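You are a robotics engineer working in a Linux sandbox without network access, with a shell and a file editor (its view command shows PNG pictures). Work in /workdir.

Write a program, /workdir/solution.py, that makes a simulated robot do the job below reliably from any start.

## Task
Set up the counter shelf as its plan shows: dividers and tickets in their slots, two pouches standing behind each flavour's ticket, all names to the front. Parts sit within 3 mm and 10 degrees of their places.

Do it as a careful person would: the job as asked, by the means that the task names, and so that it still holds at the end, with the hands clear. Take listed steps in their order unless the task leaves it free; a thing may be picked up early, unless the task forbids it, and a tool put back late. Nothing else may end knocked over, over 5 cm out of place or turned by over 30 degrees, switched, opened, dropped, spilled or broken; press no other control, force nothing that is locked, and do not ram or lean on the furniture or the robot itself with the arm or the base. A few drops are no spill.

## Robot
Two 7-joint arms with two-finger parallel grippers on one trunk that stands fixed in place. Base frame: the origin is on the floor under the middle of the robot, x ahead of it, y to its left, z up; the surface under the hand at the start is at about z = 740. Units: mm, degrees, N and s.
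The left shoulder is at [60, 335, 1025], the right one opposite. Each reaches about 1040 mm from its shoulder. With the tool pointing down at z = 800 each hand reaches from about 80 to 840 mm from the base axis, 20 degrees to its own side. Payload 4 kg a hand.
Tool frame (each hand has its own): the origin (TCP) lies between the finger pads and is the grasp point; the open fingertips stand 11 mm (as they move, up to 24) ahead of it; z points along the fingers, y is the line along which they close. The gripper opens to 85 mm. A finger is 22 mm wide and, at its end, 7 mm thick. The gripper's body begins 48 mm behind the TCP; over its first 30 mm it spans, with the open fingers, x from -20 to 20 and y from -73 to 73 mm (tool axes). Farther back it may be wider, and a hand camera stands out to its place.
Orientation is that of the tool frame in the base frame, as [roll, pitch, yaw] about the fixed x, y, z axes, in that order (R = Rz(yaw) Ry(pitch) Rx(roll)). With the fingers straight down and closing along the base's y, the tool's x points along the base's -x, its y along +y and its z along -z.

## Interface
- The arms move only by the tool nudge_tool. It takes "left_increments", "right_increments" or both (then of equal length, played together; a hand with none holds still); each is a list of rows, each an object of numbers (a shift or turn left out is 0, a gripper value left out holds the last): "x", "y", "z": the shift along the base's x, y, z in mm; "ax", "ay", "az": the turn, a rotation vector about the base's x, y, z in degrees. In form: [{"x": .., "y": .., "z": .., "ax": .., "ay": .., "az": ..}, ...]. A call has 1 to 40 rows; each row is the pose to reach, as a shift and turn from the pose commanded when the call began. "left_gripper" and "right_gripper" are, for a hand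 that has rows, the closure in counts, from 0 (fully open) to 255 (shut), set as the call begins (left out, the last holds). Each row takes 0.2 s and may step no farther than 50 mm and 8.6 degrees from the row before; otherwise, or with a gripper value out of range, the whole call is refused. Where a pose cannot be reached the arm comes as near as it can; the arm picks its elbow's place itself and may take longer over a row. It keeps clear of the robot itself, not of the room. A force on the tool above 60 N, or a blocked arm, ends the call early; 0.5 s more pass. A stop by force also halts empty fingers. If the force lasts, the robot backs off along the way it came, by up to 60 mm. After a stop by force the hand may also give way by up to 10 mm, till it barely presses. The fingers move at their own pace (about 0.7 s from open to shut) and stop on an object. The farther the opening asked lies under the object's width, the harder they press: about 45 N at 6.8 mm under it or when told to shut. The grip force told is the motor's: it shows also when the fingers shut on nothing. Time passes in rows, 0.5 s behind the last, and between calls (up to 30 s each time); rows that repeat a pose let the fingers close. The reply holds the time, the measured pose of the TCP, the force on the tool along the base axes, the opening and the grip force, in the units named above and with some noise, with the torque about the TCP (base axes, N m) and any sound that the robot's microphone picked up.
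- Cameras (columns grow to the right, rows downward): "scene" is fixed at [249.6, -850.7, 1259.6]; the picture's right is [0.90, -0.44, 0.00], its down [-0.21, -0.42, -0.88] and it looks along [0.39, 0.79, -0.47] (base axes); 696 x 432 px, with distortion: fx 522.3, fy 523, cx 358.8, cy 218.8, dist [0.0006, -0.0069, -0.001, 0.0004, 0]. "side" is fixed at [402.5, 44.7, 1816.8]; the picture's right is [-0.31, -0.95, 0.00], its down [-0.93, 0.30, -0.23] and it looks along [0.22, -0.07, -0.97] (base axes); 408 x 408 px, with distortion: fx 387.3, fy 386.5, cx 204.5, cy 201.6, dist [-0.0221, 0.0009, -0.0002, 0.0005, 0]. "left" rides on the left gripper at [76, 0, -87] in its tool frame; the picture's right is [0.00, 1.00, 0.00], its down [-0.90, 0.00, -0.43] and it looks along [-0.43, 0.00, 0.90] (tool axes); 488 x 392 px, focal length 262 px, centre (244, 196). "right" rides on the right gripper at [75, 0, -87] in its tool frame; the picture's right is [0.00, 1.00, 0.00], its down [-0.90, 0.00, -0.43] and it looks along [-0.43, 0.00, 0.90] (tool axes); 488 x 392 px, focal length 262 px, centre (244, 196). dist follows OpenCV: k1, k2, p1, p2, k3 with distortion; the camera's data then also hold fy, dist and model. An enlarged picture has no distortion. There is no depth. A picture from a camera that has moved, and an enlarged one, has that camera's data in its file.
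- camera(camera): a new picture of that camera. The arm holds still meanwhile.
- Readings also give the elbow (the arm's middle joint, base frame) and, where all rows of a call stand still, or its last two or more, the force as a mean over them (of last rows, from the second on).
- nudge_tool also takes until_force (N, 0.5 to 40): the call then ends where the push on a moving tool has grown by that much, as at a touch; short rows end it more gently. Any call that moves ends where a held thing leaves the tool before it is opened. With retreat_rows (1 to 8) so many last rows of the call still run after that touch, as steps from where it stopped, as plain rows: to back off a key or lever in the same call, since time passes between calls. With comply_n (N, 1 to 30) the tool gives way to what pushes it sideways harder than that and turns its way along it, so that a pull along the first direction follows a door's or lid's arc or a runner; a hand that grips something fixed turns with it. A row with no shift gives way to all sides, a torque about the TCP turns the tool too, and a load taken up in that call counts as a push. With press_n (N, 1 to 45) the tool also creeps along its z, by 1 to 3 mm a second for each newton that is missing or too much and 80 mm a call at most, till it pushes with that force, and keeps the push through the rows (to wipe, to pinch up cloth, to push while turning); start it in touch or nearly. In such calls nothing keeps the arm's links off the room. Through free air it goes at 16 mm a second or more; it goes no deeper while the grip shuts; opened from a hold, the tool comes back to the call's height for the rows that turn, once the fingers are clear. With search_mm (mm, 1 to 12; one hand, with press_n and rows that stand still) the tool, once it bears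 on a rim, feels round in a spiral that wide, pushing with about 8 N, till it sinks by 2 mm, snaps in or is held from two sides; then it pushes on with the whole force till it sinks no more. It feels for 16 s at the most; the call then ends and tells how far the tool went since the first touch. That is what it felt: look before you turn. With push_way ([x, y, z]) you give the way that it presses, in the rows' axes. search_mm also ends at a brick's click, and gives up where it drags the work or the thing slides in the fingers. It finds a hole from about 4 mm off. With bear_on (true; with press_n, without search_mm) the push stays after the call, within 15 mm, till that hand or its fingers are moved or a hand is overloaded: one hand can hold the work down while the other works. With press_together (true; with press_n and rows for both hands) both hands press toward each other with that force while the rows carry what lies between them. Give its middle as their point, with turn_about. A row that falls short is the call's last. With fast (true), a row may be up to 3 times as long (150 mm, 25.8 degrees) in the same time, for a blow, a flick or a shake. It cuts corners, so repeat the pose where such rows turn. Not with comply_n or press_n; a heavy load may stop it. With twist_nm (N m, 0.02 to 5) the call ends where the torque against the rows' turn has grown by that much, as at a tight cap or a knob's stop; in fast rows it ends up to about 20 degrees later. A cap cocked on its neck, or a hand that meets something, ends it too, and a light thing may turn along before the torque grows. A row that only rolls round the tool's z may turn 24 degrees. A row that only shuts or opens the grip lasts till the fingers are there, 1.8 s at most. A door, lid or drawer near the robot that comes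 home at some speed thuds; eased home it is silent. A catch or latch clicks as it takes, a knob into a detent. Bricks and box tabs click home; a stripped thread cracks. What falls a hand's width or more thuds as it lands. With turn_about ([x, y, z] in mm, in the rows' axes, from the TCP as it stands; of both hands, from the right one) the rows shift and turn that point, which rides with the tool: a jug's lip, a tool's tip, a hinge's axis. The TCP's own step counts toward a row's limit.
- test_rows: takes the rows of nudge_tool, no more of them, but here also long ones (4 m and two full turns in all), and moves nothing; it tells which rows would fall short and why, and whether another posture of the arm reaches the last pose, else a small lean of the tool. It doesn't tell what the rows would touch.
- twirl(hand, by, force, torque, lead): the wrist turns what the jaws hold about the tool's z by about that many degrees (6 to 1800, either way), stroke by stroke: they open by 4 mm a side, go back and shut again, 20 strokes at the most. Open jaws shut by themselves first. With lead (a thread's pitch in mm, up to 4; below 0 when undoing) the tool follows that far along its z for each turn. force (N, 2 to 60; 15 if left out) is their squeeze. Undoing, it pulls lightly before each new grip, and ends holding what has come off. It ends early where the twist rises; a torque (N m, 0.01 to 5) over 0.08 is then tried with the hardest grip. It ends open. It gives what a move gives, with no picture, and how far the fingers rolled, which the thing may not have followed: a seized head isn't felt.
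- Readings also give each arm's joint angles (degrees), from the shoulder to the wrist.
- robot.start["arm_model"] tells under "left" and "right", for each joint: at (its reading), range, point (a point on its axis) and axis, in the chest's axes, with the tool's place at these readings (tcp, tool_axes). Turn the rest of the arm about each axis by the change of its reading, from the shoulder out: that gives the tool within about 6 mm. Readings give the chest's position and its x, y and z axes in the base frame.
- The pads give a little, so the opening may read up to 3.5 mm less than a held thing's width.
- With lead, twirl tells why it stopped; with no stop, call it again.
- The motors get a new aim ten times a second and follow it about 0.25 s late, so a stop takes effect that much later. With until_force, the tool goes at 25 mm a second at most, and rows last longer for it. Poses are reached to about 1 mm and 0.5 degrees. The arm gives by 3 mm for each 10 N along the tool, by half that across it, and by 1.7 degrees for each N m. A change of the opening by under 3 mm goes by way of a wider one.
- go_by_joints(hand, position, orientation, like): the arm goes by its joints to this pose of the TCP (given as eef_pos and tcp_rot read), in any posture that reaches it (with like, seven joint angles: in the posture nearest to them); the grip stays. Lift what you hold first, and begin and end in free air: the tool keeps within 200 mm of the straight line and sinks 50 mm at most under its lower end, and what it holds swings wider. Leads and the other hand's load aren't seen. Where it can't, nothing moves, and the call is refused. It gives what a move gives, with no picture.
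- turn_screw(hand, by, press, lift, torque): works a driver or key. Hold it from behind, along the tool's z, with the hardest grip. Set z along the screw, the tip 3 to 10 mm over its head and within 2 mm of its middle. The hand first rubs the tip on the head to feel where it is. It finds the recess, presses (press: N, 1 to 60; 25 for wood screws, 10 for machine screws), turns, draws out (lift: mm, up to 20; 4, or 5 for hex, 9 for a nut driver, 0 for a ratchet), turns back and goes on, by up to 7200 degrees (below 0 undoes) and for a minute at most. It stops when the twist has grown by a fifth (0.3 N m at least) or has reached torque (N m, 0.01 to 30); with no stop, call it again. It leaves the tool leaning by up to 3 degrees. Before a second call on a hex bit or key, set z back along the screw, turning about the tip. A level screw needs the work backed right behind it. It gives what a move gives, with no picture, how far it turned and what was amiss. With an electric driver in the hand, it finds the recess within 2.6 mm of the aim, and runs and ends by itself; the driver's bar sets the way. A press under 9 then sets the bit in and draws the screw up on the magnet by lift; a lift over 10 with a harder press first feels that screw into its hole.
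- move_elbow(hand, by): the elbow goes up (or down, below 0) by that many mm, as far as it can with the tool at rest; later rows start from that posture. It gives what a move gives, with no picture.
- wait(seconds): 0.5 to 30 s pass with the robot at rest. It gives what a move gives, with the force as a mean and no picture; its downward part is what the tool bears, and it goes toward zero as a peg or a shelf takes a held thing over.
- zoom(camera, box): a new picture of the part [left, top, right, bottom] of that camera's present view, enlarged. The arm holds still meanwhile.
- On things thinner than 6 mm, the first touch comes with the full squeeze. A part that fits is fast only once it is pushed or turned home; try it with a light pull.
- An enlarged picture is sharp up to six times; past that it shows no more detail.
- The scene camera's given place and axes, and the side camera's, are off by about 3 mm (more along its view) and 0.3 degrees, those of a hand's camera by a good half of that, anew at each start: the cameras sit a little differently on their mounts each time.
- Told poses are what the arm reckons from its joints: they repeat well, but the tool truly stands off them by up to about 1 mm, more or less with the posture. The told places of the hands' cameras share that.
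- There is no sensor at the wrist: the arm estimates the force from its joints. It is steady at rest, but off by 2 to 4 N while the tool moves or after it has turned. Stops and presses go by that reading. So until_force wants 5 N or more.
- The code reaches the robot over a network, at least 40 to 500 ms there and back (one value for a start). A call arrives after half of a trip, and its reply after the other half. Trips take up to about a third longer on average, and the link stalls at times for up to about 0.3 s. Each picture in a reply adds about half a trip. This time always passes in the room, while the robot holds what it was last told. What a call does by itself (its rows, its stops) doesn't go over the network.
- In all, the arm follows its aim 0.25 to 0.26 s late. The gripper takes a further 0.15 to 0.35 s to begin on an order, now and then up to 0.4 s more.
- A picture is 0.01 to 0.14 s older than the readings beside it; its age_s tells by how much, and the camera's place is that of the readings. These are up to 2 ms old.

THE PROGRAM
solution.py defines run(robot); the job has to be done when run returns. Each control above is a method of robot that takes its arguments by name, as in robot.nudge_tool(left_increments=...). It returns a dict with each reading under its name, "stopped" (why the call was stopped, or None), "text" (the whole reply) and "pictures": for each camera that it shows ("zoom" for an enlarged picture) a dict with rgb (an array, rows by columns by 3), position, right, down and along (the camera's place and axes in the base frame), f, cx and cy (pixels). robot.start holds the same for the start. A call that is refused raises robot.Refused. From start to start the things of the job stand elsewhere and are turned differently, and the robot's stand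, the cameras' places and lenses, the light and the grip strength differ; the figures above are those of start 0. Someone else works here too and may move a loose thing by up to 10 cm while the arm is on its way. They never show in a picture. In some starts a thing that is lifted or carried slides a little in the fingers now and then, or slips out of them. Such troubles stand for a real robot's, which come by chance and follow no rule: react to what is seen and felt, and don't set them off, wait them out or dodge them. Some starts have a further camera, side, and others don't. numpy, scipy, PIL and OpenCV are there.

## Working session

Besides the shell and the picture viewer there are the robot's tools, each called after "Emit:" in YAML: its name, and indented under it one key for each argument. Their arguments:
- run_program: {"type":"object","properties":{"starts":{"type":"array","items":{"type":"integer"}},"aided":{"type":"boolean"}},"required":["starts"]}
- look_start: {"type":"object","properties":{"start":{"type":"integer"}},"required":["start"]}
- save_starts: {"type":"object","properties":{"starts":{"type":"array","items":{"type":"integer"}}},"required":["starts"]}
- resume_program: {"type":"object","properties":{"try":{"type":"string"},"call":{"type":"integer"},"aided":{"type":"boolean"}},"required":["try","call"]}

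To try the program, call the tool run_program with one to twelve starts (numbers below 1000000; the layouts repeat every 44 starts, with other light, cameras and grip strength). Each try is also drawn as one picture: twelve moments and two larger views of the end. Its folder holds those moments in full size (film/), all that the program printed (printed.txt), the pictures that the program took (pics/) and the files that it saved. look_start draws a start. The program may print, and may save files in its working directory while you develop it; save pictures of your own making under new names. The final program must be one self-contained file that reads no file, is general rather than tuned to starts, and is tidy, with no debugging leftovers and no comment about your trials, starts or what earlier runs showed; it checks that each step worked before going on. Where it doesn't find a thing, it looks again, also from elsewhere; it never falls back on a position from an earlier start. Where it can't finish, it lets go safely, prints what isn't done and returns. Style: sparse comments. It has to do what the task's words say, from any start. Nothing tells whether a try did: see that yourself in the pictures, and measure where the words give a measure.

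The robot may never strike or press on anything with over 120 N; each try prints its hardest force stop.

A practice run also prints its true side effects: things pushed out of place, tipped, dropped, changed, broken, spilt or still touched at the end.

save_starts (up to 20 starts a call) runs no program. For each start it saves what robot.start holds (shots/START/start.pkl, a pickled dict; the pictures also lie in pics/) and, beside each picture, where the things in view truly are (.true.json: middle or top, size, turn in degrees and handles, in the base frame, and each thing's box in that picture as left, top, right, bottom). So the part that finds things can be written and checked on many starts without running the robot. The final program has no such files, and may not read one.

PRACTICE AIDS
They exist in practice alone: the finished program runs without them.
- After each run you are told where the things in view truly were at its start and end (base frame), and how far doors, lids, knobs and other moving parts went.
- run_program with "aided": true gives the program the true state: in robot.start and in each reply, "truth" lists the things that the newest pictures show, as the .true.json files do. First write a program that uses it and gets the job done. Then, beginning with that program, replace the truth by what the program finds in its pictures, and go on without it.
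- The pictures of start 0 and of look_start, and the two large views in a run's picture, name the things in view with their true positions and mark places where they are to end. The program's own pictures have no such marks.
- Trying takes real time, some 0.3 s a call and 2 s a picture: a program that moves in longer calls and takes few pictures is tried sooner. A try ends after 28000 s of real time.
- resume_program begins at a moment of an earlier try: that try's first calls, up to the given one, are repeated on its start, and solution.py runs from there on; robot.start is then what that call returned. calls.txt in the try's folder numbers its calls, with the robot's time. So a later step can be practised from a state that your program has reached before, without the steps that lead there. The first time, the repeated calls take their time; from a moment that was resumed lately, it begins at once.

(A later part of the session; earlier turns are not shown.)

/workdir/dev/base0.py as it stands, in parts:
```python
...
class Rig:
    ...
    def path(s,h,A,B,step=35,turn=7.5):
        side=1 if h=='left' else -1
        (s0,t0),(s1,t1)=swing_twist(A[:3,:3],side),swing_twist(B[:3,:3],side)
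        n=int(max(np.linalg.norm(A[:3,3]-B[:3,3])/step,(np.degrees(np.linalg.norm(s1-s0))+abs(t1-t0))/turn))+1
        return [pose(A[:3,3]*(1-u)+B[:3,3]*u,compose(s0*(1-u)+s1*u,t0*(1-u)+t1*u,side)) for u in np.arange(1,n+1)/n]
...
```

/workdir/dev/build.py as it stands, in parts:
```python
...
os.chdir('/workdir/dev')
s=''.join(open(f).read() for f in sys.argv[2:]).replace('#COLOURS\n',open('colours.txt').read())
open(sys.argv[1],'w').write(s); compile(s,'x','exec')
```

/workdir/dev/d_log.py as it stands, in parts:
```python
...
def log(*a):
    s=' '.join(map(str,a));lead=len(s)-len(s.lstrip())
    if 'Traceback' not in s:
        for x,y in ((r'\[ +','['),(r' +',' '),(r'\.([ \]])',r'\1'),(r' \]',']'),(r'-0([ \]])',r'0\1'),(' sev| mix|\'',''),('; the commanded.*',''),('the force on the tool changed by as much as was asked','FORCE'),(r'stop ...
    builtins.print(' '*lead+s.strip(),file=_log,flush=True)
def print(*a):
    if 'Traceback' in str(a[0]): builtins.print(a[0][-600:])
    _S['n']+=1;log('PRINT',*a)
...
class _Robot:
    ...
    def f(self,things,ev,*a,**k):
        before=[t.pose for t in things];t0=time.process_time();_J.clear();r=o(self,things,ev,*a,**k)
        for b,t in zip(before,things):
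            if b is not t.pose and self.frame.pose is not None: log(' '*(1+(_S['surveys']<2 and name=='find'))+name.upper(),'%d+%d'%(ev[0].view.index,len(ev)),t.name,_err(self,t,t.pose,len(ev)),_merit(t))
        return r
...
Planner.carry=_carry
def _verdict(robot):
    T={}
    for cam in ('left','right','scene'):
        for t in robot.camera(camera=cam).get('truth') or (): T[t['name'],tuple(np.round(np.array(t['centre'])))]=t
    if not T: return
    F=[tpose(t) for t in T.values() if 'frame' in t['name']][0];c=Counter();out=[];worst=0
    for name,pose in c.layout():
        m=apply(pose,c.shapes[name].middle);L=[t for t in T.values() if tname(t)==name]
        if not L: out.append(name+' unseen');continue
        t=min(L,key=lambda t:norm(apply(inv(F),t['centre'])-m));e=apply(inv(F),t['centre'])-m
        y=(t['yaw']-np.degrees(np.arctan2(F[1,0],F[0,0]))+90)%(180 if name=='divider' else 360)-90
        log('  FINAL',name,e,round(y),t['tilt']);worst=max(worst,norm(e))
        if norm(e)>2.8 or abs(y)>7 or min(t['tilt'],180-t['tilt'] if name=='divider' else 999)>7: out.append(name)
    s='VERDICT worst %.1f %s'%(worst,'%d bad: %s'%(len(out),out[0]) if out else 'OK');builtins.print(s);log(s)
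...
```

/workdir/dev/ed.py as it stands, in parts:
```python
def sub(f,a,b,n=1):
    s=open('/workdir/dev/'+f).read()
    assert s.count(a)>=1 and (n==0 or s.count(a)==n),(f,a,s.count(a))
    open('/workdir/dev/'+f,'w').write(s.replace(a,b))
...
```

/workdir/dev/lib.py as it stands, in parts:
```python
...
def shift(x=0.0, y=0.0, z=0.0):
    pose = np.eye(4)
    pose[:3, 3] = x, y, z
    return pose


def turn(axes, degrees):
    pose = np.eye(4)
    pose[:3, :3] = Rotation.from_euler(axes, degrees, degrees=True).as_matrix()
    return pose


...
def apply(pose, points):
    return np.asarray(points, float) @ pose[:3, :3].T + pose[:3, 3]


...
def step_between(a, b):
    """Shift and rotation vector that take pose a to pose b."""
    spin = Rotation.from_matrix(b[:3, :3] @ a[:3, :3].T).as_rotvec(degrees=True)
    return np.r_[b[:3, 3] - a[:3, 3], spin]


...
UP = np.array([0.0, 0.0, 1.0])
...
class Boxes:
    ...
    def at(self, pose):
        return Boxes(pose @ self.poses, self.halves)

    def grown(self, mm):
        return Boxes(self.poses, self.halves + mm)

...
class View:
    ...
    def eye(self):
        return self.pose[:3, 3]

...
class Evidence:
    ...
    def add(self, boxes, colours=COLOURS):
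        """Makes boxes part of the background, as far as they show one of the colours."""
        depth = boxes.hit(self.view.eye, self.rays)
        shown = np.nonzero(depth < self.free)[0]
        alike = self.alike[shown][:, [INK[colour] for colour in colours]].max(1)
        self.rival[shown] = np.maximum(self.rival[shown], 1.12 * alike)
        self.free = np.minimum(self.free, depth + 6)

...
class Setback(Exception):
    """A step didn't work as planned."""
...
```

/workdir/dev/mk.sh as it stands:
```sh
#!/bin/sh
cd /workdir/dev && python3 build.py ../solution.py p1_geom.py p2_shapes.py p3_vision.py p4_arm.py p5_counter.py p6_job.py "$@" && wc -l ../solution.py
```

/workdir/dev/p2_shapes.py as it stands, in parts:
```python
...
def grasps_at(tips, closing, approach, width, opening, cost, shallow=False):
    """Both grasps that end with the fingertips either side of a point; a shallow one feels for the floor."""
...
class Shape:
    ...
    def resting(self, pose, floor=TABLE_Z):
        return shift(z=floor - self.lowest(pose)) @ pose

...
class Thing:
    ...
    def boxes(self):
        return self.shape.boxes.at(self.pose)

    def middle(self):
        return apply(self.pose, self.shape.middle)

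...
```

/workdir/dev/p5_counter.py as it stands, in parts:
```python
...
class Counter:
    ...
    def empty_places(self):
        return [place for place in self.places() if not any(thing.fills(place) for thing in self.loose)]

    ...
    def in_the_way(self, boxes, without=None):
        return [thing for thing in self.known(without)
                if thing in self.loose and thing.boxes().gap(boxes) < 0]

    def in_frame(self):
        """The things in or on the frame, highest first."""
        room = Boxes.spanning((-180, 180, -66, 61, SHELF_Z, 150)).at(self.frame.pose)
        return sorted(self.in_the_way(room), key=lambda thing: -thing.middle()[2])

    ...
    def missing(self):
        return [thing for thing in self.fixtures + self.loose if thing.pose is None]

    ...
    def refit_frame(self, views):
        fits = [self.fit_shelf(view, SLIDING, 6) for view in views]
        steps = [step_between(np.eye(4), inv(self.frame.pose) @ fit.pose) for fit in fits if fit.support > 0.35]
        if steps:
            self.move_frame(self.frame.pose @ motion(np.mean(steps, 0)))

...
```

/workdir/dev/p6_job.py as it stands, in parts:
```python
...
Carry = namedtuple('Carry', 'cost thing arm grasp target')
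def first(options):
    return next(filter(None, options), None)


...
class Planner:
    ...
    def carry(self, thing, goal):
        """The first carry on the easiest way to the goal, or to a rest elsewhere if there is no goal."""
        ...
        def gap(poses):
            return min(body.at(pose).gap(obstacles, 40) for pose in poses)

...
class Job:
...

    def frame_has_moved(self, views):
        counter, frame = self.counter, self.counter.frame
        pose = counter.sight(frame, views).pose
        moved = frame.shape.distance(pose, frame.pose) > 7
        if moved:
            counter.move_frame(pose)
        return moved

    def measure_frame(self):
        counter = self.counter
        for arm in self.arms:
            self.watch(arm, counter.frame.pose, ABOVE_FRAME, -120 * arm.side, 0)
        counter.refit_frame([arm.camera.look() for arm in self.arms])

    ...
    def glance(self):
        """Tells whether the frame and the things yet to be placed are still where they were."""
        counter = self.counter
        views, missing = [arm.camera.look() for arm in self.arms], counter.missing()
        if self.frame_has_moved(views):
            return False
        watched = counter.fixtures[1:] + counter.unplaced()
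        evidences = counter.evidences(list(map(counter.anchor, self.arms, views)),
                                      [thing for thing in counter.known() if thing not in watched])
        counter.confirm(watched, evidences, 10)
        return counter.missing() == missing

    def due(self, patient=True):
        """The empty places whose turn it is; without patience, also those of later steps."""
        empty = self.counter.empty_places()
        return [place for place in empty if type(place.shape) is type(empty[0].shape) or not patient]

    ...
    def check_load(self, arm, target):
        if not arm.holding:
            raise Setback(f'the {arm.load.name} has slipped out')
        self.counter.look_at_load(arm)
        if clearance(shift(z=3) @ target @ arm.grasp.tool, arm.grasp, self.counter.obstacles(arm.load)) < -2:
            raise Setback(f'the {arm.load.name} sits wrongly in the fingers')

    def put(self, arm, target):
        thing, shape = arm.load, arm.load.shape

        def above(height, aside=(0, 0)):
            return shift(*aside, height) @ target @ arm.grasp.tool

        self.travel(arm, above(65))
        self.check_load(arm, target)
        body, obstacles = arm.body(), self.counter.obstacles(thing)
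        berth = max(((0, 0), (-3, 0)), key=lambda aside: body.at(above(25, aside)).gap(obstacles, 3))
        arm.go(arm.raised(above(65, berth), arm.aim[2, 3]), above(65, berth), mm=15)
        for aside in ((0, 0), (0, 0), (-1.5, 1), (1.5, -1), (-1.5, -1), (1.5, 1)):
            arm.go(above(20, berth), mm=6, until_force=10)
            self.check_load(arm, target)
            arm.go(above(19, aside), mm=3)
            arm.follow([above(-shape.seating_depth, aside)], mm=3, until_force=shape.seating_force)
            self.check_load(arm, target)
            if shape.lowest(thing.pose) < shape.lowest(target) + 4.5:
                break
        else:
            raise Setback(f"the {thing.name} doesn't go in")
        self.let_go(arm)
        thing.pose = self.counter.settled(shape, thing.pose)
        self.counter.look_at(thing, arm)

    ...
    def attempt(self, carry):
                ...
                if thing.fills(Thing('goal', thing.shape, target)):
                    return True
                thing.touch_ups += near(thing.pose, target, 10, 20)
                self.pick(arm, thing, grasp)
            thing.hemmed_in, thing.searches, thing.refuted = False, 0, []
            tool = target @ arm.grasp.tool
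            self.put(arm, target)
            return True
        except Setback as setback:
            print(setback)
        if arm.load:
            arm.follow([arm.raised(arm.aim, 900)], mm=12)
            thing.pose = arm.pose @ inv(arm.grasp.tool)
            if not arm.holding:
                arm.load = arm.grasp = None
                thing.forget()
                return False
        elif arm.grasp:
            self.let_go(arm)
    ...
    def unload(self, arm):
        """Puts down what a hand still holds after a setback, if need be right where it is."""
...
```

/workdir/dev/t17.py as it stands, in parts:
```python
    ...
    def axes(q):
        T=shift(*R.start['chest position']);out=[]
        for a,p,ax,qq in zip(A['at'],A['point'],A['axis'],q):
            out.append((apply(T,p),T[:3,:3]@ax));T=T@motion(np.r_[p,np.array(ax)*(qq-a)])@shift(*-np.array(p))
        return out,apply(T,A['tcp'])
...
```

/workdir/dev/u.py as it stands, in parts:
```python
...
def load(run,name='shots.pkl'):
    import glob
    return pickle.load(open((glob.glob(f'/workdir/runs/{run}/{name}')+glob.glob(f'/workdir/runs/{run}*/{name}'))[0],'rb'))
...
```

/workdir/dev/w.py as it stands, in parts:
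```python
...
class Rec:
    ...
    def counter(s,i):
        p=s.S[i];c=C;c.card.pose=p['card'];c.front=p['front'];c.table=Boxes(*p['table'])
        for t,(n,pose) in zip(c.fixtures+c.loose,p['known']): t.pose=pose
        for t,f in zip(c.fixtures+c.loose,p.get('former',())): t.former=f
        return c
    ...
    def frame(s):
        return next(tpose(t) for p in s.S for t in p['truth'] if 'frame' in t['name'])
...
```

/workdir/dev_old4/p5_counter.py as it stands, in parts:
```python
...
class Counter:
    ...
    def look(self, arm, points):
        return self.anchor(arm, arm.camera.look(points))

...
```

```bash
cd /workdir/dev && cat > jumps.py <<'E'
import pickle,sys,numpy as np,glob
for r in sys.argv[1:]:
    try: st,sh=pickle.load(open(f'/workdir/runs/{r}/shots.pkl','rb'))
    except Exception as e: print(r,e);continue
    seen={}
    for i,p in enumerate(sh):
        for t in p.get('truth') or ():
            c=np.array(t['centre'],float);L=seen.setdefault(t['name'],[])
            d=min([np.linalg.norm(c-x) for x in L],default=0)
            hand=min(np.linalg.norm(T[:3,3]-c) for T in p['T'].values())
            if d>15 and i>28 and not p['hold'] and hand>0:
                tag=p['tag']
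                prev=sh[i-1]['tag'],sh[max(i-3,0)]['tag']
                print(r,i,t['name'],c,'jump %.0f hand %.0f'%(d,hand),tag)
            if d>1 or not L:L.append(c)
E
python3 jumps.py $(cd ../runs; ls -d 015_* 020_* 019_start2[256]) 2>&1 | cut -c1-150 | head -70
```

```text
015_start10 [Errno 2] No such file or directory: '/workdir/runs/015_start10/shots.pkl'
015_start11 306 small aloo sev pouch [511. 240. 751.] jump 105 hand 410 
015_start11 384 small gathiya pouch [618. 334. 754.] jump 20 hand 410 
015_start12 104 pudina mix ticket [608.  47. 747.] jump 64 hand 492 
015_start12 270 small gathiya pouch [479.  36. 759.] jump 237 hand 464 
015_start13 156 small gathiya pouch [412.  38. 792.] jump 290 hand 466 
015_start13 270 small gathiya pouch [370. 105. 752.] jump 89 hand 464 
015_start14 62 row divider [592. -15. 784.] jump 96 hand 476 
015_start14 110 row divider [643.   2. 781.] jump 54 hand 490 
015_start14 146 row divider [590. -38. 767.] jump 29 hand 124 ('at', 2, 'left')
015_start14 146 row divider [644. -12. 765.] jump 21 hand 96 ('at', 2, 'left')
015_start15 44 row divider [766. -24. 801.] jump 95 hand 526 
015_start15 86 row divider [765. -40. 782.] jump 25 hand 529 
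015_start16 128 small ratlami sev pouch [704. 205. 758.] jump 59 hand 444 
015_start16 158 small ratlami sev pouch [444. -13. 751.] jump 339 hand 462 
015_start16 224 small gathiya pouch [ 787. -126.  802.] jump 220 hand 516 
015_start16 290 small gathiya pouch [ 758. -103.  799.] jump 21 hand 512 
015_start16 592 small pudina mix pouch [601. -25. 785.] jump 363 hand 453 
015_start16 734 small aloo sev pouch [ 389. -303.  751.] jump 77 hand 404 
015_start17 138 small aloo sev pouch [ 505. -309.  751.] jump 272 hand 390 
015_start17 234 small gathiya pouch [ 675. -222.  765.] jump 113 hand 434 
015_start17 300 small pudina mix pouch [686. 273. 756.] jump 97 hand 436 
015_start17 342 small pudina mix pouch [ 531. -372.  756.] jump 114 hand 392 
015_start17 472 small aloo sev pouch [498. 105. 754.] jump 116 hand 423 
015_start18 [Errno 2] No such file or directory: '/workdir/runs/015_start18/shots.pkl'
015_start19 [Errno 2] No such file or directory: '/workdir/runs/015_start19/shots.pkl'
015_start20 32 row divider [580. -75. 769.] jump 34 hand 487 
015_start20 98 row divider [ 701. -165.  772.] jump 90 hand 493 
015_start20 128 aloo sev ticket [597. -29. 766.] jump 173 hand 491 
015_start20 182 gathiya ticket [ 635. -120.  772.] jump 92 hand 480 
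015_start20 212 pudina mix ticket [615. -41. 753.] jump 98 hand 512 
015_start21 132 small aloo sev pouch [ 834. -385.  751.] jump 157 hand 560 
015_start21 162 small aloo sev pouch [564. 358. 755.] jump 15 hand 421 
015_start21 258 small gathiya pouch [366. -96. 750.] jump 379 hand 464 
015_start21 312 small pudina mix pouch [302.  23. 751.] jump 498 hand 496 
015_start21 402 small ratlami sev pouch [474. -80. 759.] jump 241 hand 458 
015_start21 504 small pudina mix pouch [604. -34. 758.] jump 177 hand 509 
020_start24 62 row divider [595. -26. 767.] jump 103 hand 498 
020_start24 304 small aloo sev pouch [ 302. -241.  792.] jump 93 hand 394 
020_start27 80 ratlami sev ticket [535.  69. 757.] jump 30 hand 449 
020_start27 110 ratlami sev ticket [562. -74. 757.] jump 146 hand 472 
020_start27 260 small aloo sev pouch [447.  14. 751.] jump 303 hand 475 
020_start31 212 small ratlami sev pouch [317. 221. 750.] jump 385 hand 430 
020_start51 302 small ratlami sev pouch [388. 221. 750.] jump 314 hand 408 
```

```bash
cd /workdir/dev && cat ed.py && cat mkdrop.py | head -60 && sed -n '195p;556p;1371p;1793p' ../solution.py && cat > anch2.py <<'E'
import pickle,sys,numpy as np
for r in sys.argv[1:]:
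    st,sh=pickle.load(open(f'/workdir/runs/{r}/shots.pkl','rb'))
    out=''
    for i in range(len(sh)-1):
        p,q=sh[i],sh[i+1]
        if p['tag'] and p['tag'][0]=='load' and p['cam']==p['tag'][2]:
            fr=p['known'][0][1];x=(np.linalg.inv(fr)@p['known'][4+p['tag'][1]][1])[:3,3]
            if abs(x[0])<180 and abs(x[1])<70:
                out+='-abX'[int(abs(p['anchored']-p['pose']).max()>1e-6)+2*int(abs(q['anchored']-q['pose']).max()>1e-6)]
        elif out and out[-1]!=' ' and not p['tag']: out+=' '
    print(r,out)
E
python3 anch2.py $(cd ../runs; ls -d 020_*)
```

```text
def sub(f,a,b,n=1):
    s=open('/workdir/dev/'+f).read()
    assert s.count(a)>=1 and (n==0 or s.count(a)==n),(f,a,s.count(a))
    open('/workdir/dev/'+f,'w').write(s.replace(a,b))
def cut(f,a,b,new):
    """replace from the start of a up to the start of b (None: the end)"""
    s=open('/workdir/dev/'+f).read()
    assert s.count(a)==1,(f,a,s.count(a))
    i=s.index(a); j=len(s) if b is None else s.index(b,i+1)
    open('/workdir/dev/'+f,'w').write(s[:i]+new+s[j:])
# mkdrop.py limit plates:0,1 pouches:2,3  -> d_drop.py
import sys,pickle
modes={}
for a in sys.argv[2:]:
    k,L=a.split(':')
    for n in L.split(','): modes[tuple(round(float(x)) for x in pickle.load(open(f'/workdir/shots/{n}/start.pkl','rb'))['left_eef_pos'])]=k
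open('/workdir/dev/d_drop.py','w').write('''
_S['limit']=%s;_S['most']=30;_S['drops']=0
_MODES=%r
_rng=np.random.default_rng(int(time.time()*1000)%%100000)
def _go(self,*poses,_o=Arm.go,**k):
    mode=next((m for p,m in _MODES.items() if norm(np.subtract(p,self.rig.robot.start['left_eef_pos']))<2),None)
    if k.get('mm')==28 and self.load and mode==('pouches' if 'pouch' in self.load.name else 'plates') and _S['drops']<4 and not getattr(self.load,'dropped',0) and _rng.random()<.75:
        path=self.glide([self.aim,*poses,poses[-1]],28);i=int(_rng.integers(max(1,len(path)-1)));_S['drops']+=1;self.load.dropped=1
        if i: _o(self,*path[:i],mm=40)
        w=self.opening;self.rig.call('nudge_tool',**self.rows((path+path[-1:]*3)[i:i+4]),**{self.name+'_gripper':int(max(0,(FULLY_OPEN-self.width-8)/.336))})
        self.aim=self.pose;self.set_opening(w);raise Setback('TESTDROP from %%s'%%apply(inv(_S['job'].counter.frame.pose),self.pose[:3,3]).round())
    return _o(self,*poses,**k)
Arm.go=_go
'''%(sys.argv[1],modes))
FRAME_WALLS = ((-183, 183, 61, 64, 2.5, 74.5), (-183, -180, -45, 63.5, 2.5, 47.7), (180, 183, -45, 63.5, 2.5, 47.7))
                found += grasps_at(apply(back, top + UP * lean / 7), axes[:3, 1], -axes[:3, 2], 0, 0, cost + lean / 15)
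        """Gives poses to those of the things that have none, the clearest first, and poorer ones in later searches."""
        return first(Carry(0, thing, arm, arm.grasp, thing.shape.resting(shift(*way) @ thing.pose)) for way in ways)
020_start24 XXX XXX XXX XXX XXX XXX XXX XXX XXX XXX aXX aXX XXX XXX aXX 
020_start27 XXX XXX XXX XXX XXX XXX XXX XXX XXX XXX XXX bXX XXX XXX XXX 
020_start28 XXX XXX XXX XXX XXX XXX XXX XXX XXX XXX XXX XXX XXX XXX XXX 
020_start29 XXX XXX XXX XXX XXX XXX XXX XXX XXX XXX XXX aXX XXX XXX XXX 
020_start30 XXX XXX XXX XXX XXX XXX XXX XXX XXX XXX XXX XXX XXX XXX XXX 
020_start31 XXX XXX XXX XXX XXX XXX XXX XXX XXX XXX XXX XXX XXX XXX XXX 
020_start51 XXX XXX XXX XXX XXX XXX XXX XXX XXX XXX XXX XXX XXX XXX aXX 
020_start62 XXX XXX XXX XXX XXX XXX XXX XXX XXX XXX XXX XXX XXX XXX XXX 
```

```bash
cd /workdir/dev && cat > e1.py <<'E'
from ed import *
sub('colours.txt',"'pad':","'grey':")
sub('p2_shapes.py',"FRAME_WALLS = ((-183, 183, 61, 64, 2.5, 74.5), (-183, -180, -45, 63.5, 2.5, 47.7), (180, 183, -45, 63.5, 2.5, 47.7))",
"FRAME_WALLS = ((-183, 183, 61, 64, 2.5, 74.5),\n               (-183, -180, -45, 63.5, 2.5, 47.7), (180, 183, -45, 63.5, 2.5, 47.7))")
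sub('p2_shapes.py',"found += grasps_at(apply(back, top + UP * lean / 7), axes[:3, 1], -axes[:3, 2], 0, 0, cost + lean / 15)",
"tips = apply(back, top + UP * lean / 7)\n                found += grasps_at(tips, axes[:3, 1], -axes[:3, 2], 0, 0, cost + lean / 15)")
sub('p5_counter.py','"""Gives poses to those of the things that have none, the clearest first, and poorer ones in later searches."""',
'"""Gives poses to the things that have none, clearest first; later searches accept poorer ones."""')
sub('p6_job.py',"        return first(Carry(0, thing, arm, arm.grasp, thing.shape.resting(shift(*way) @ thing.pose)) for way in ways)",
"        rests = (thing.shape.resting(shift(*way) @ thing.pose) for way in ways)\n        return first(Carry(0, thing, arm, arm.grasp, rest) for rest in rests)")
sub('p6_job.py',"""        self.check_load(arm, target)
        body, obstacles = arm.body(), self.counter.obstacles(thing)
""","""        self.check_load(arm, target)
        into_frame = self.counter.frame.boxes().gap(shape.boxes.at(target)) < 3
        if into_frame and self.frame_has_moved(self.wide_views()):
            raise Setback('the frame has moved')
        body, obstacles = arm.body(), self.counter.obstacles(thing)
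""")
sub('p6_job.py',"""    def frame_has_moved(self, views):""","""    def wide_views(self):
        return [arm.camera.look() for arm in self.arms]

    def frame_has_moved(self, views):""")
sub('p6_job.py',"counter.refit_frame([arm.camera.look() for arm in self.arms])","counter.refit_frame(self.wide_views())")
sub('p6_job.py',"views, missing = [arm.camera.look() for arm in self.arms], counter.missing()","views, missing = self.wide_views(), counter.missing()")
sub('p6_job.py',"""        except Setback as setback:
            print(f'stopped: {setback}')
""","""        except Exception as error:
            print(f'stopped: {error!r}')
            for arm in self.arms:
                with suppress(Setback):
                    self.unload(arm)
""")
E
python3 e1.py && cat > d_move.py <<'E'


_S['limit']=5200;_S['most']=30
_mrng=np.random.default_rng(int(time.time()*1000)%100000)
def _corrupt(c,things,centre,xr,yr,yaw):
    m=shift(_mrng.uniform(*xr),_mrng.uniform(*yr))@shift(*centre)@turn('z',_mrng.uniform(-yaw,yaw))@shift(*-centre)
    log('TESTMOVE',[t.name for t in things],apply(m,centre)-centre,'%.0f'%step_between(np.eye(4),m)[5])
    for t in things: t.pose=m@t.pose
def _next(self,patient,_o=Job.next_carry):
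    c=self.counter;left=len(c.empty_places());done=_S.setdefault('moves',set())
    plan=_S.setdefault('plan',dict(zip((int(_mrng.integers(13,16)),int(_mrng.integers(9,13)),int(_mrng.integers(7,9)),int(_mrng.integers(5,7)),int(_mrng.integers(2,5))),
        (*_mrng.permutation(['rack','frame']),*_mrng.permutation(['tray','frame','pouch'])))))
    if left in plan and left not in done and not c.missing():
        done.add(left);k=plan[left];on=lambda f:[f]+c.in_the_way(f.boxes().grown(4))
        if k=='rack': _corrupt(c,on(c.rack),c.rack.middle(),(-70,-10),(-60,60),15)
        if k=='frame': _corrupt(c,[c.frame]+c.in_frame(),c.frame.middle(),(0,60),(-25,25),6)
        if k in('tray','pouch'):
            t=_o(self,patient).thing;f=min(c.fixtures[2:],key=lambda f:norm(f.middle()-t.middle()));s=np.sign(f.middle()[1])
            if k=='tray': _corrupt(c,on(f),f.middle(),(-80,0),sorted((0,50*s)),12)
            else:
                _corrupt(c,[t],t.middle(),(-70,-30),(-20,20),20)
                return first(self.planner.carry(t,p.pose) for p in self.due() if p.shape is t.shape) or _o(self,patient)
    return _o(self,patient)
Job.next_carry=_next
E
python3 - <<'E'
import sys; sys.path.insert(0,'/workdir/dev')
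from ed import *
sub('d_log.py',"def _verdict(robot):","""def _work(self,_o=Job.work):
    try: _o(self)
    except Exception: print(traceback.format_exc()); raise
Job.work=_work
def _verdict(robot):""")
E
./mk.sh d_log.py d_move.py && python3 -c "import sys; sys.path.insert(0,'/workdir'); import os; os.chdir('/workdir/tmp'); import solution"
```

```text
2125 ../solution.py
```

Emit:
run_program:
  starts: [44,45,46,47,49,53]
  aided: true

```text
start 44: the program ran to its end; ended at 2019 s after 1004 calls; force stops 0; side effects: none; picture: runs/021_start44/film.png
truly, at the start (base frame, mm): counter shelf frame middle [698.0, -70.0, 777.0], turned -90.0 degrees; row divider middle [546.0, -34.0, 766.0], turned -90.0 degrees; row divider middle [546.0, -70.0, 766.0], turned -90.0 degrees; row divider middle [546.0, -106.0, 766.0], turned -90.0 degrees; aloo sev ticket middle [522.0, -185.0, 766.0], turned -90.0 degrees; small aloo sev pouch middle [585.0, 323.0, 755.0], turned -88.0 degrees; small aloo sev pouch middle [677.0, -459.0, 796.0], turned 60.0 degrees; ratlami sev ticket middle [522.0, 45.0, 766.0], turned -90.0 degrees; small ratlami sev pouch middle [584.0, -352.0, 755.0], turned 79.0 degrees; small ratlami sev pouch middle [700.0, 211.0, 797.0], turned -102.0 degrees; gathiya ticket middle [570.0, -185.0, 766.0], turned -90.0 degrees; small gathiya pouch middle [580.0, 213.0, 754.0], turned 84.0 degrees; small gathiya pouch middle [702.0, -362.0, 796.0], turned 76.0 degrees; pudina mix ticket middle [570.0, 45.0, 766.0], turned -90.0 degrees; small pudina mix pouch middle [574.0, -449.0, 755.0], turned -93.0 degrees; small pudina mix pouch middle [723.0, 332.0, 796.0], turned -41.0 degrees
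truly, at the end (base frame, mm): counter shelf frame middle [698.0, -70.0, 777.0], turned -90.0 degrees; row divider middle [707.0, -159.0, 772.0], turned -90.0 degrees; row divider middle [707.0, -70.0, 772.0], turned -90.0 degrees; row divider middle [707.0, 20.0, 772.0], turned -90.0 degrees; aloo sev ticket middle [643.0, 66.0, 772.0], turned -90.0 degrees; small aloo sev pouch middle [678.0, 64.0, 806.0], turned -91.0 degrees; small aloo sev pouch middle [726.0, 66.0, 806.0], turned -91.0 degrees; ratlami sev ticket middle [642.0, -24.0, 772.0], turned -90.0 degrees; small ratlami sev pouch middle [677.0, -25.0, 807.0], turned -91.0 degrees; small ratlami sev pouch middle [726.0, -25.0, 807.0], turned -90.0 degrees; gathiya ticket middle [642.0, -115.0, 772.0], turned -90.0 degrees; small gathiya pouch middle [678.0, -115.0, 806.0], turned -94.0 degrees; small gathiya pouch middle [726.0, -114.0, 806.0], turned -90.0 degrees; pudina mix ticket middle [642.0, -204.0, 772.0], turned -90.0 degrees; small pudina mix pouch middle [677.0, -204.0, 806.0], turned -89.0 degrees; small pudina mix pouch middle [725.0, -204.0, 806.0], turned -91.0 degrees
VERDICT worst 1.4 OK

start 45: the program ran to its end; ended at 2075 s after 986 calls; force stops 0; side effects: none; picture: runs/021_start45/film.png
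truly, at the start (base frame, mm): counter shelf frame middle [648.0, -120.0, 777.0], turned -90.0 degrees; row divider middle [496.0, -84.0, 766.0], turned -90.0 degrees; row divider middle [496.0, -120.0, 766.0], turned -90.0 degrees; row divider middle [496.0, -156.0, 766.0], turned -90.0 degrees; aloo sev ticket middle [472.0, -235.0, 766.0], turned -90.0 degrees; small aloo sev pouch middle [529.0, 262.0, 755.0], turned -86.0 degrees; small aloo sev pouch middle [639.0, -498.0, 796.0], turned -87.0 degrees; ratlami sev ticket middle [472.0, -5.0, 766.0], turned -90.0 degrees; small ratlami sev pouch middle [531.0, -388.0, 755.0], turned 80.0 degrees; small ratlami sev pouch middle [648.0, 154.0, 797.0], turned -100.0 degrees; gathiya ticket middle [520.0, -235.0, 766.0], turned -90.0 degrees; small gathiya pouch middle [529.0, 151.0, 754.0], turned 87.0 degrees; small gathiya pouch middle [648.0, -397.0, 796.0], turned 77.0 degrees; pudina mix ticket middle [520.0, -5.0, 766.0], turned -90.0 degrees; small pudina mix pouch middle [522.0, -485.0, 755.0], turned -92.0 degrees; small pudina mix pouch middle [648.0, 232.0, 796.0], turned -9.0 degrees
truly, at the end (base frame, mm): counter shelf frame middle [648.0, -120.0, 777.0], turned -90.0 degrees; row divider middle [658.0, -30.0, 772.0], turned -90.0 degrees; row divider middle [658.0, -120.0, 772.0], turned -90.0 degrees; row divider middle [657.0, -210.0, 772.0], turned -90.0 degrees; aloo sev ticket middle [592.0, 14.0, 772.0], turned -90.0 degrees; small aloo sev pouch middle [629.0, 14.0, 806.0], turned -91.0 degrees; small aloo sev pouch middle [676.0, 16.0, 806.0], turned -90.0 degrees; ratlami sev ticket middle [593.0, -74.0, 772.0], turned -90.0 degrees; small ratlami sev pouch middle [629.0, -75.0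, 807.0], turned -88.0 degrees; small ratlami sev pouch middle [676.0, -75.0, 807.0], turned -90.0 degrees; gathiya ticket middle [593.0, -165.0, 772.0], turned -90.0 degrees; small gathiya pouch middle [629.0, -166.0, 806.0], turned -94.0 degrees; small gathiya pouch middle [675.0, -164.0, 806.0], turned -89.0 degrees; pudina mix ticket middle [593.0, -255.0, 772.0], turned -90.0 degrees; small pudina mix pouch middle [627.0, -254.0, 806.0], turned -89.0 degrees; small pudina mix pouch middle [676.0, -254.0, 806.0], turned -89.0 degrees
VERDICT worst 1.4 OK

start 46: the program ran to its end; ended at 3259 s after 1301 calls; force stops 0; side effects: none; picture: runs/021_start46/film.png
truly, at the start (base frame, mm): counter shelf frame middle [698.0, -20.0, 777.0], turned -90.0 degrees; row divider middle [546.0, 16.0, 766.0], turned -90.0 degrees; row divider middle [546.0, -20.0, 766.0], turned -90.0 degrees; row divider middle [546.0, -56.0, 766.0], turned -90.0 degrees; aloo sev ticket middle [522.0, -135.0, 766.0], turned -90.0 degrees; small aloo sev pouch middle [579.0, 362.0, 755.0], turned -86.0 degrees; small aloo sev pouch middle [676.0, -391.0, 796.0], turned -80.0 degrees; ratlami sev ticket middle [522.0, 95.0, 766.0], turned -90.0 degrees; small ratlami sev pouch middle [555.0, -294.0, 755.0], turned 87.0 degrees; small ratlami sev pouch middle [698.0, 254.0, 797.0], turned -100.0 degrees; gathiya ticket middle [570.0, -135.0, 766.0], turned -90.0 degrees; small gathiya pouch middle [579.0, 251.0, 754.0], turned 87.0 degrees; small gathiya pouch middle [673.0, -289.0, 796.0], turned 84.0 degrees; pudina mix ticket middle [570.0, 95.0, 766.0], turned -90.0 degrees; small pudina mix pouch middle [558.0, -391.0, 755.0], turned -85.0 degrees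; small pudina mix pouch middle [697.0, 357.0, 796.0], turned 96.0 degrees
truly, at the end (base frame, mm): counter shelf frame middle [698.0, -20.0, 777.0], turned -90.0 degrees; row divider middle [543.0, -21.0, 766.0], turned -90.0 degrees; row divider middle [543.0, -57.0, 766.0], turned -90.0 degrees; row divider middle [707.0, 70.0, 772.0], turned -90.0 degrees; aloo sev ticket middle [642.0, 116.0, 772.0], turned -90.0 degrees; small aloo sev pouch middle [678.0, 116.0, 806.0], turned -91.0 degrees; small aloo sev pouch middle [409.0, -279.0, 792.0], turned -171.0 degrees; ratlami sev ticket middle [642.0, 26.0, 772.0], turned -90.0 degrees; small ratlami sev pouch middle [347.0, 152.0, 793.0], turned -129.0 degrees; small ratlami sev pouch middle [349.0, -100.0, 793.0], turned -68.0 degrees; gathiya ticket middle [642.0, -64.0, 772.0], turned -90.0 degrees; small gathiya pouch middle [579.0, 251.0, 754.0], turned 87.0 degrees; small gathiya pouch middle [350.0, 61.0, 792.0], turned -131.0 degrees; pudina mix ticket middle [642.0, -155.0, 772.0], turned -90.0 degrees; small pudina mix pouch middle [558.0, -391.0, 755.0], turned -85.0 degrees; small pudina mix pouch middle [733.0, -165.0, 806.0], turned -93.0 degrees
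VERDICT worst 397.4 9 bad: divider

start 47: the program ran to its end; ended at 1737 s after 961 calls; force stops 0; side effects: none; picture: runs/021_start47/film.png
truly, at the start (base frame, mm): counter shelf frame middle [648.0, -120.0, 777.0], turned -90.0 degrees; row divider middle [487.0, -100.0, 766.0], turned -92.0 degrees; row divider middle [485.0, -136.0, 766.0], turned -92.0 degrees; row divider middle [484.0, -172.0, 766.0], turned -92.0 degrees; aloo sev ticket middle [457.0, -250.0, 766.0], turned -92.0 degrees; small aloo sev pouch middle [529.0, 261.0, 755.0], turned -86.0 degrees; small aloo sev pouch middle [655.0, -496.0, 796.0], turned -87.0 degrees; ratlami sev ticket middle [466.0, -20.0, 766.0], turned -92.0 degrees; small ratlami sev pouch middle [546.0, -387.0, 755.0], turned 80.0 degrees; small ratlami sev pouch middle [648.0, 154.0, 797.0], turned -100.0 degrees; gathiya ticket middle [505.0, -252.0, 766.0], turned -92.0 degrees; small gathiya pouch middle [529.0, 151.0, 754.0], turned 87.0 degrees; small gathiya pouch middle [663.0, -395.0, 796.0], turned 77.0 degrees; pudina mix ticket middle [514.0, -22.0, 766.0], turned -92.0 degrees; small pudina mix pouch middle [537.0, -484.0, 755.0], turned -92.0 degrees; small pudina mix pouch middle [638.0, 268.0, 796.0], turned -113.0 degrees
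truly, at the end (base frame, mm): counter shelf frame middle [648.0, -120.0, 777.0], turned -90.0 degrees; row divider middle [657.0, -120.0, 772.0], turned -90.0 degrees; row divider middle [657.0, -210.0, 772.0], turned -90.0 degrees; row divider middle [658.0, -30.0, 772.0], turned -90.0 degrees; aloo sev ticket middle [592.0, 15.0, 772.0], turned -90.0 degrees; small aloo sev pouch middle [628.0, 14.0, 806.0], turned -90.0 degrees; small aloo sev pouch middle [677.0, 15.0, 806.0], turned -91.0 degrees; ratlami sev ticket middle [593.0, -75.0, 772.0], turned -90.0 degrees; small ratlami sev pouch middle [628.0, -76.0, 807.0], turned -90.0 degrees; small ratlami sev pouch middle [677.0, -75.0, 807.0], turned -89.0 degrees; gathiya ticket middle [592.0, -165.0, 772.0], turned -90.0 degrees; small gathiya pouch middle [628.0, -166.0, 806.0], turned -92.0 degrees; small gathiya pouch middle [676.0, -165.0, 806.0], turned -92.0 degrees; pudina mix ticket middle [592.0, -254.0, 772.0], turned -90.0 degrees; small pudina mix pouch middle [628.0, -255.0, 806.0], turned -90.0 degrees; small pudina mix pouch middle [675.0, -255.0, 806.0], turned -92.0 degrees
VERDICT worst 1.2 OK

start 49: the program ran to its end; ended at 2073 s after 1047 calls; force stops 0; side effects: none; picture: runs/021_start49/film.png
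truly, at the start (base frame, mm): counter shelf frame middle [698.0, -20.0, 777.0], turned -90.0 degrees; row divider middle [546.0, 16.0, 766.0], turned -90.0 degrees; row divider middle [546.0, -20.0, 766.0], turned -90.0 degrees; row divider middle [546.0, -56.0, 766.0], turned -90.0 degrees; aloo sev ticket middle [522.0, -135.0, 766.0], turned -90.0 degrees; small aloo sev pouch middle [579.0, 362.0, 755.0], turned -86.0 degrees; small aloo sev pouch middle [692.0, -424.0, 796.0], turned 10.0 degrees; ratlami sev ticket middle [522.0, 95.0, 766.0], turned -90.0 degrees; small ratlami sev pouch middle [582.0, -291.0, 755.0], turned 79.0 degrees; small ratlami sev pouch middle [698.0, 254.0, 797.0], turned -100.0 degrees; gathiya ticket middle [570.0, -135.0, 766.0], turned -90.0 degrees; small gathiya pouch middle [579.0, 251.0, 754.0], turned 87.0 degrees; small gathiya pouch middle [700.0, -302.0, 796.0], turned 76.0 degrees; pudina mix ticket middle [570.0, 95.0, 766.0], turned -90.0 degrees; small pudina mix pouch middle [572.0, -388.0, 755.0], turned -93.0 degrees; small pudina mix pouch middle [686.0, 361.0, 796.0], turned 179.0 degrees
truly, at the end (base frame, mm): counter shelf frame middle [698.0, -20.0, 777.0], turned -90.0 degrees; row divider middle [708.0, -19.0, 772.0], turned -90.0 degrees; row divider middle [707.0, 70.0, 772.0], turned -90.0 degrees; row divider middle [708.0, -110.0, 772.0], turned -90.0 degrees; aloo sev ticket middle [642.0, 115.0, 772.0], turned -90.0 degrees; small aloo sev pouch middle [678.0, 115.0, 806.0], turned -91.0 degrees; small aloo sev pouch middle [725.0, 115.0, 806.0], turned -88.0 degrees; ratlami sev ticket middle [643.0, 25.0, 772.0], turned -90.0 degrees; small ratlami sev pouch middle [677.0, 24.0, 807.0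], turned -91.0 degrees; small ratlami sev pouch middle [726.0, 24.0, 807.0], turned -91.0 degrees; gathiya ticket middle [643.0, -65.0, 772.0], turned -90.0 degrees; small gathiya pouch middle [678.0, -65.0, 806.0], turned -90.0 degrees; small gathiya pouch middle [726.0, -64.0, 806.0], turned -88.0 degrees; pudina mix ticket middle [643.0, -154.0, 772.0], turned -90.0 degrees; small pudina mix pouch middle [677.0, -155.0, 806.0], turned -93.0 degrees; small pudina mix pouch middle [726.0, -155.0, 806.0], turned -93.0 degrees
VERDICT worst 1.6 OK

start 53: the program ran to its end; ended at 2473 s after 1239 calls; force stops 0; side effects: none; picture: runs/021_start53/film.png
truly, at the start (base frame, mm): counter shelf frame middle [648.0, 80.0, 777.0], turned -90.0 degrees; row divider middle [496.0, 116.0, 766.0], turned -90.0 degrees; row divider middle [496.0, 80.0, 766.0], turned -90.0 degrees; row divider middle [496.0, 44.0, 766.0], turned -90.0 degrees; aloo sev ticket middle [472.0, -35.0, 766.0], turned -90.0 degrees; small aloo sev pouch middle [529.0, 462.0, 755.0], turned -86.0 degrees; small aloo sev pouch middle [651.0, -288.0, 796.0], turned -78.0 degrees; ratlami sev ticket middle [472.0, 195.0, 766.0], turned -90.0 degrees; small ratlami sev pouch middle [526.0, -197.0, 755.0], turned 90.0 degrees; small ratlami sev pouch middle [648.0, 354.0, 797.0], turned -100.0 degrees; gathiya ticket middle [520.0, -35.0, 766.0], turned -90.0 degrees; small gathiya pouch middle [529.0, 351.0, 754.0], turned 87.0 degrees; small gathiya pouch middle [643.0, -187.0, 796.0], turned 86.0 degrees; pudina mix ticket middle [520.0, 195.0, 766.0], turned -90.0 degrees; small pudina mix pouch middle [533.0, -294.0, 755.0], turned -82.0 degrees; small pudina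 mix pouch middle [631.0, 457.0, 796.0], turned 73.0 degrees
truly, at the end (base frame, mm): counter shelf frame middle [648.0, 80.0, 777.0], turned -90.0 degrees; row divider middle [657.0, -9.0, 772.0], turned -90.0 degrees; row divider middle [657.0, 81.0, 772.0], turned -90.0 degrees; row divider middle [657.0, 170.0, 772.0], turned -90.0 degrees; aloo sev ticket middle [592.0, 216.0, 772.0], turned -90.0 degrees; small aloo sev pouch middle [628.0, 216.0, 806.0], turned -90.0 degrees; small aloo sev pouch middle [676.0, 217.0, 806.0], turned -90.0 degrees; ratlami sev ticket middle [592.0, 124.0, 772.0], turned -90.0 degrees; small ratlami sev pouch middle [628.0, 124.0, 807.0], turned -92.0 degrees; small ratlami sev pouch middle [676.0, 125.0, 807.0], turned -89.0 degrees; gathiya ticket middle [592.0, 36.0, 772.0], turned -90.0 degrees; small gathiya pouch middle [628.0, 37.0, 806.0], turned -89.0 degrees; small gathiya pouch middle [676.0, 35.0, 806.0], turned -91.0 degrees; pudina mix ticket middle [592.0, -55.0, 772.0], turned -90.0 degrees; small pudina mix pouch middle [627.0, -54.0, 806.0], turned -90.0 degrees; small pudina mix pouch middle [675.0, -54.0, 806.0], turned -91.0 degrees
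VERDICT worst 2.0 OK
```

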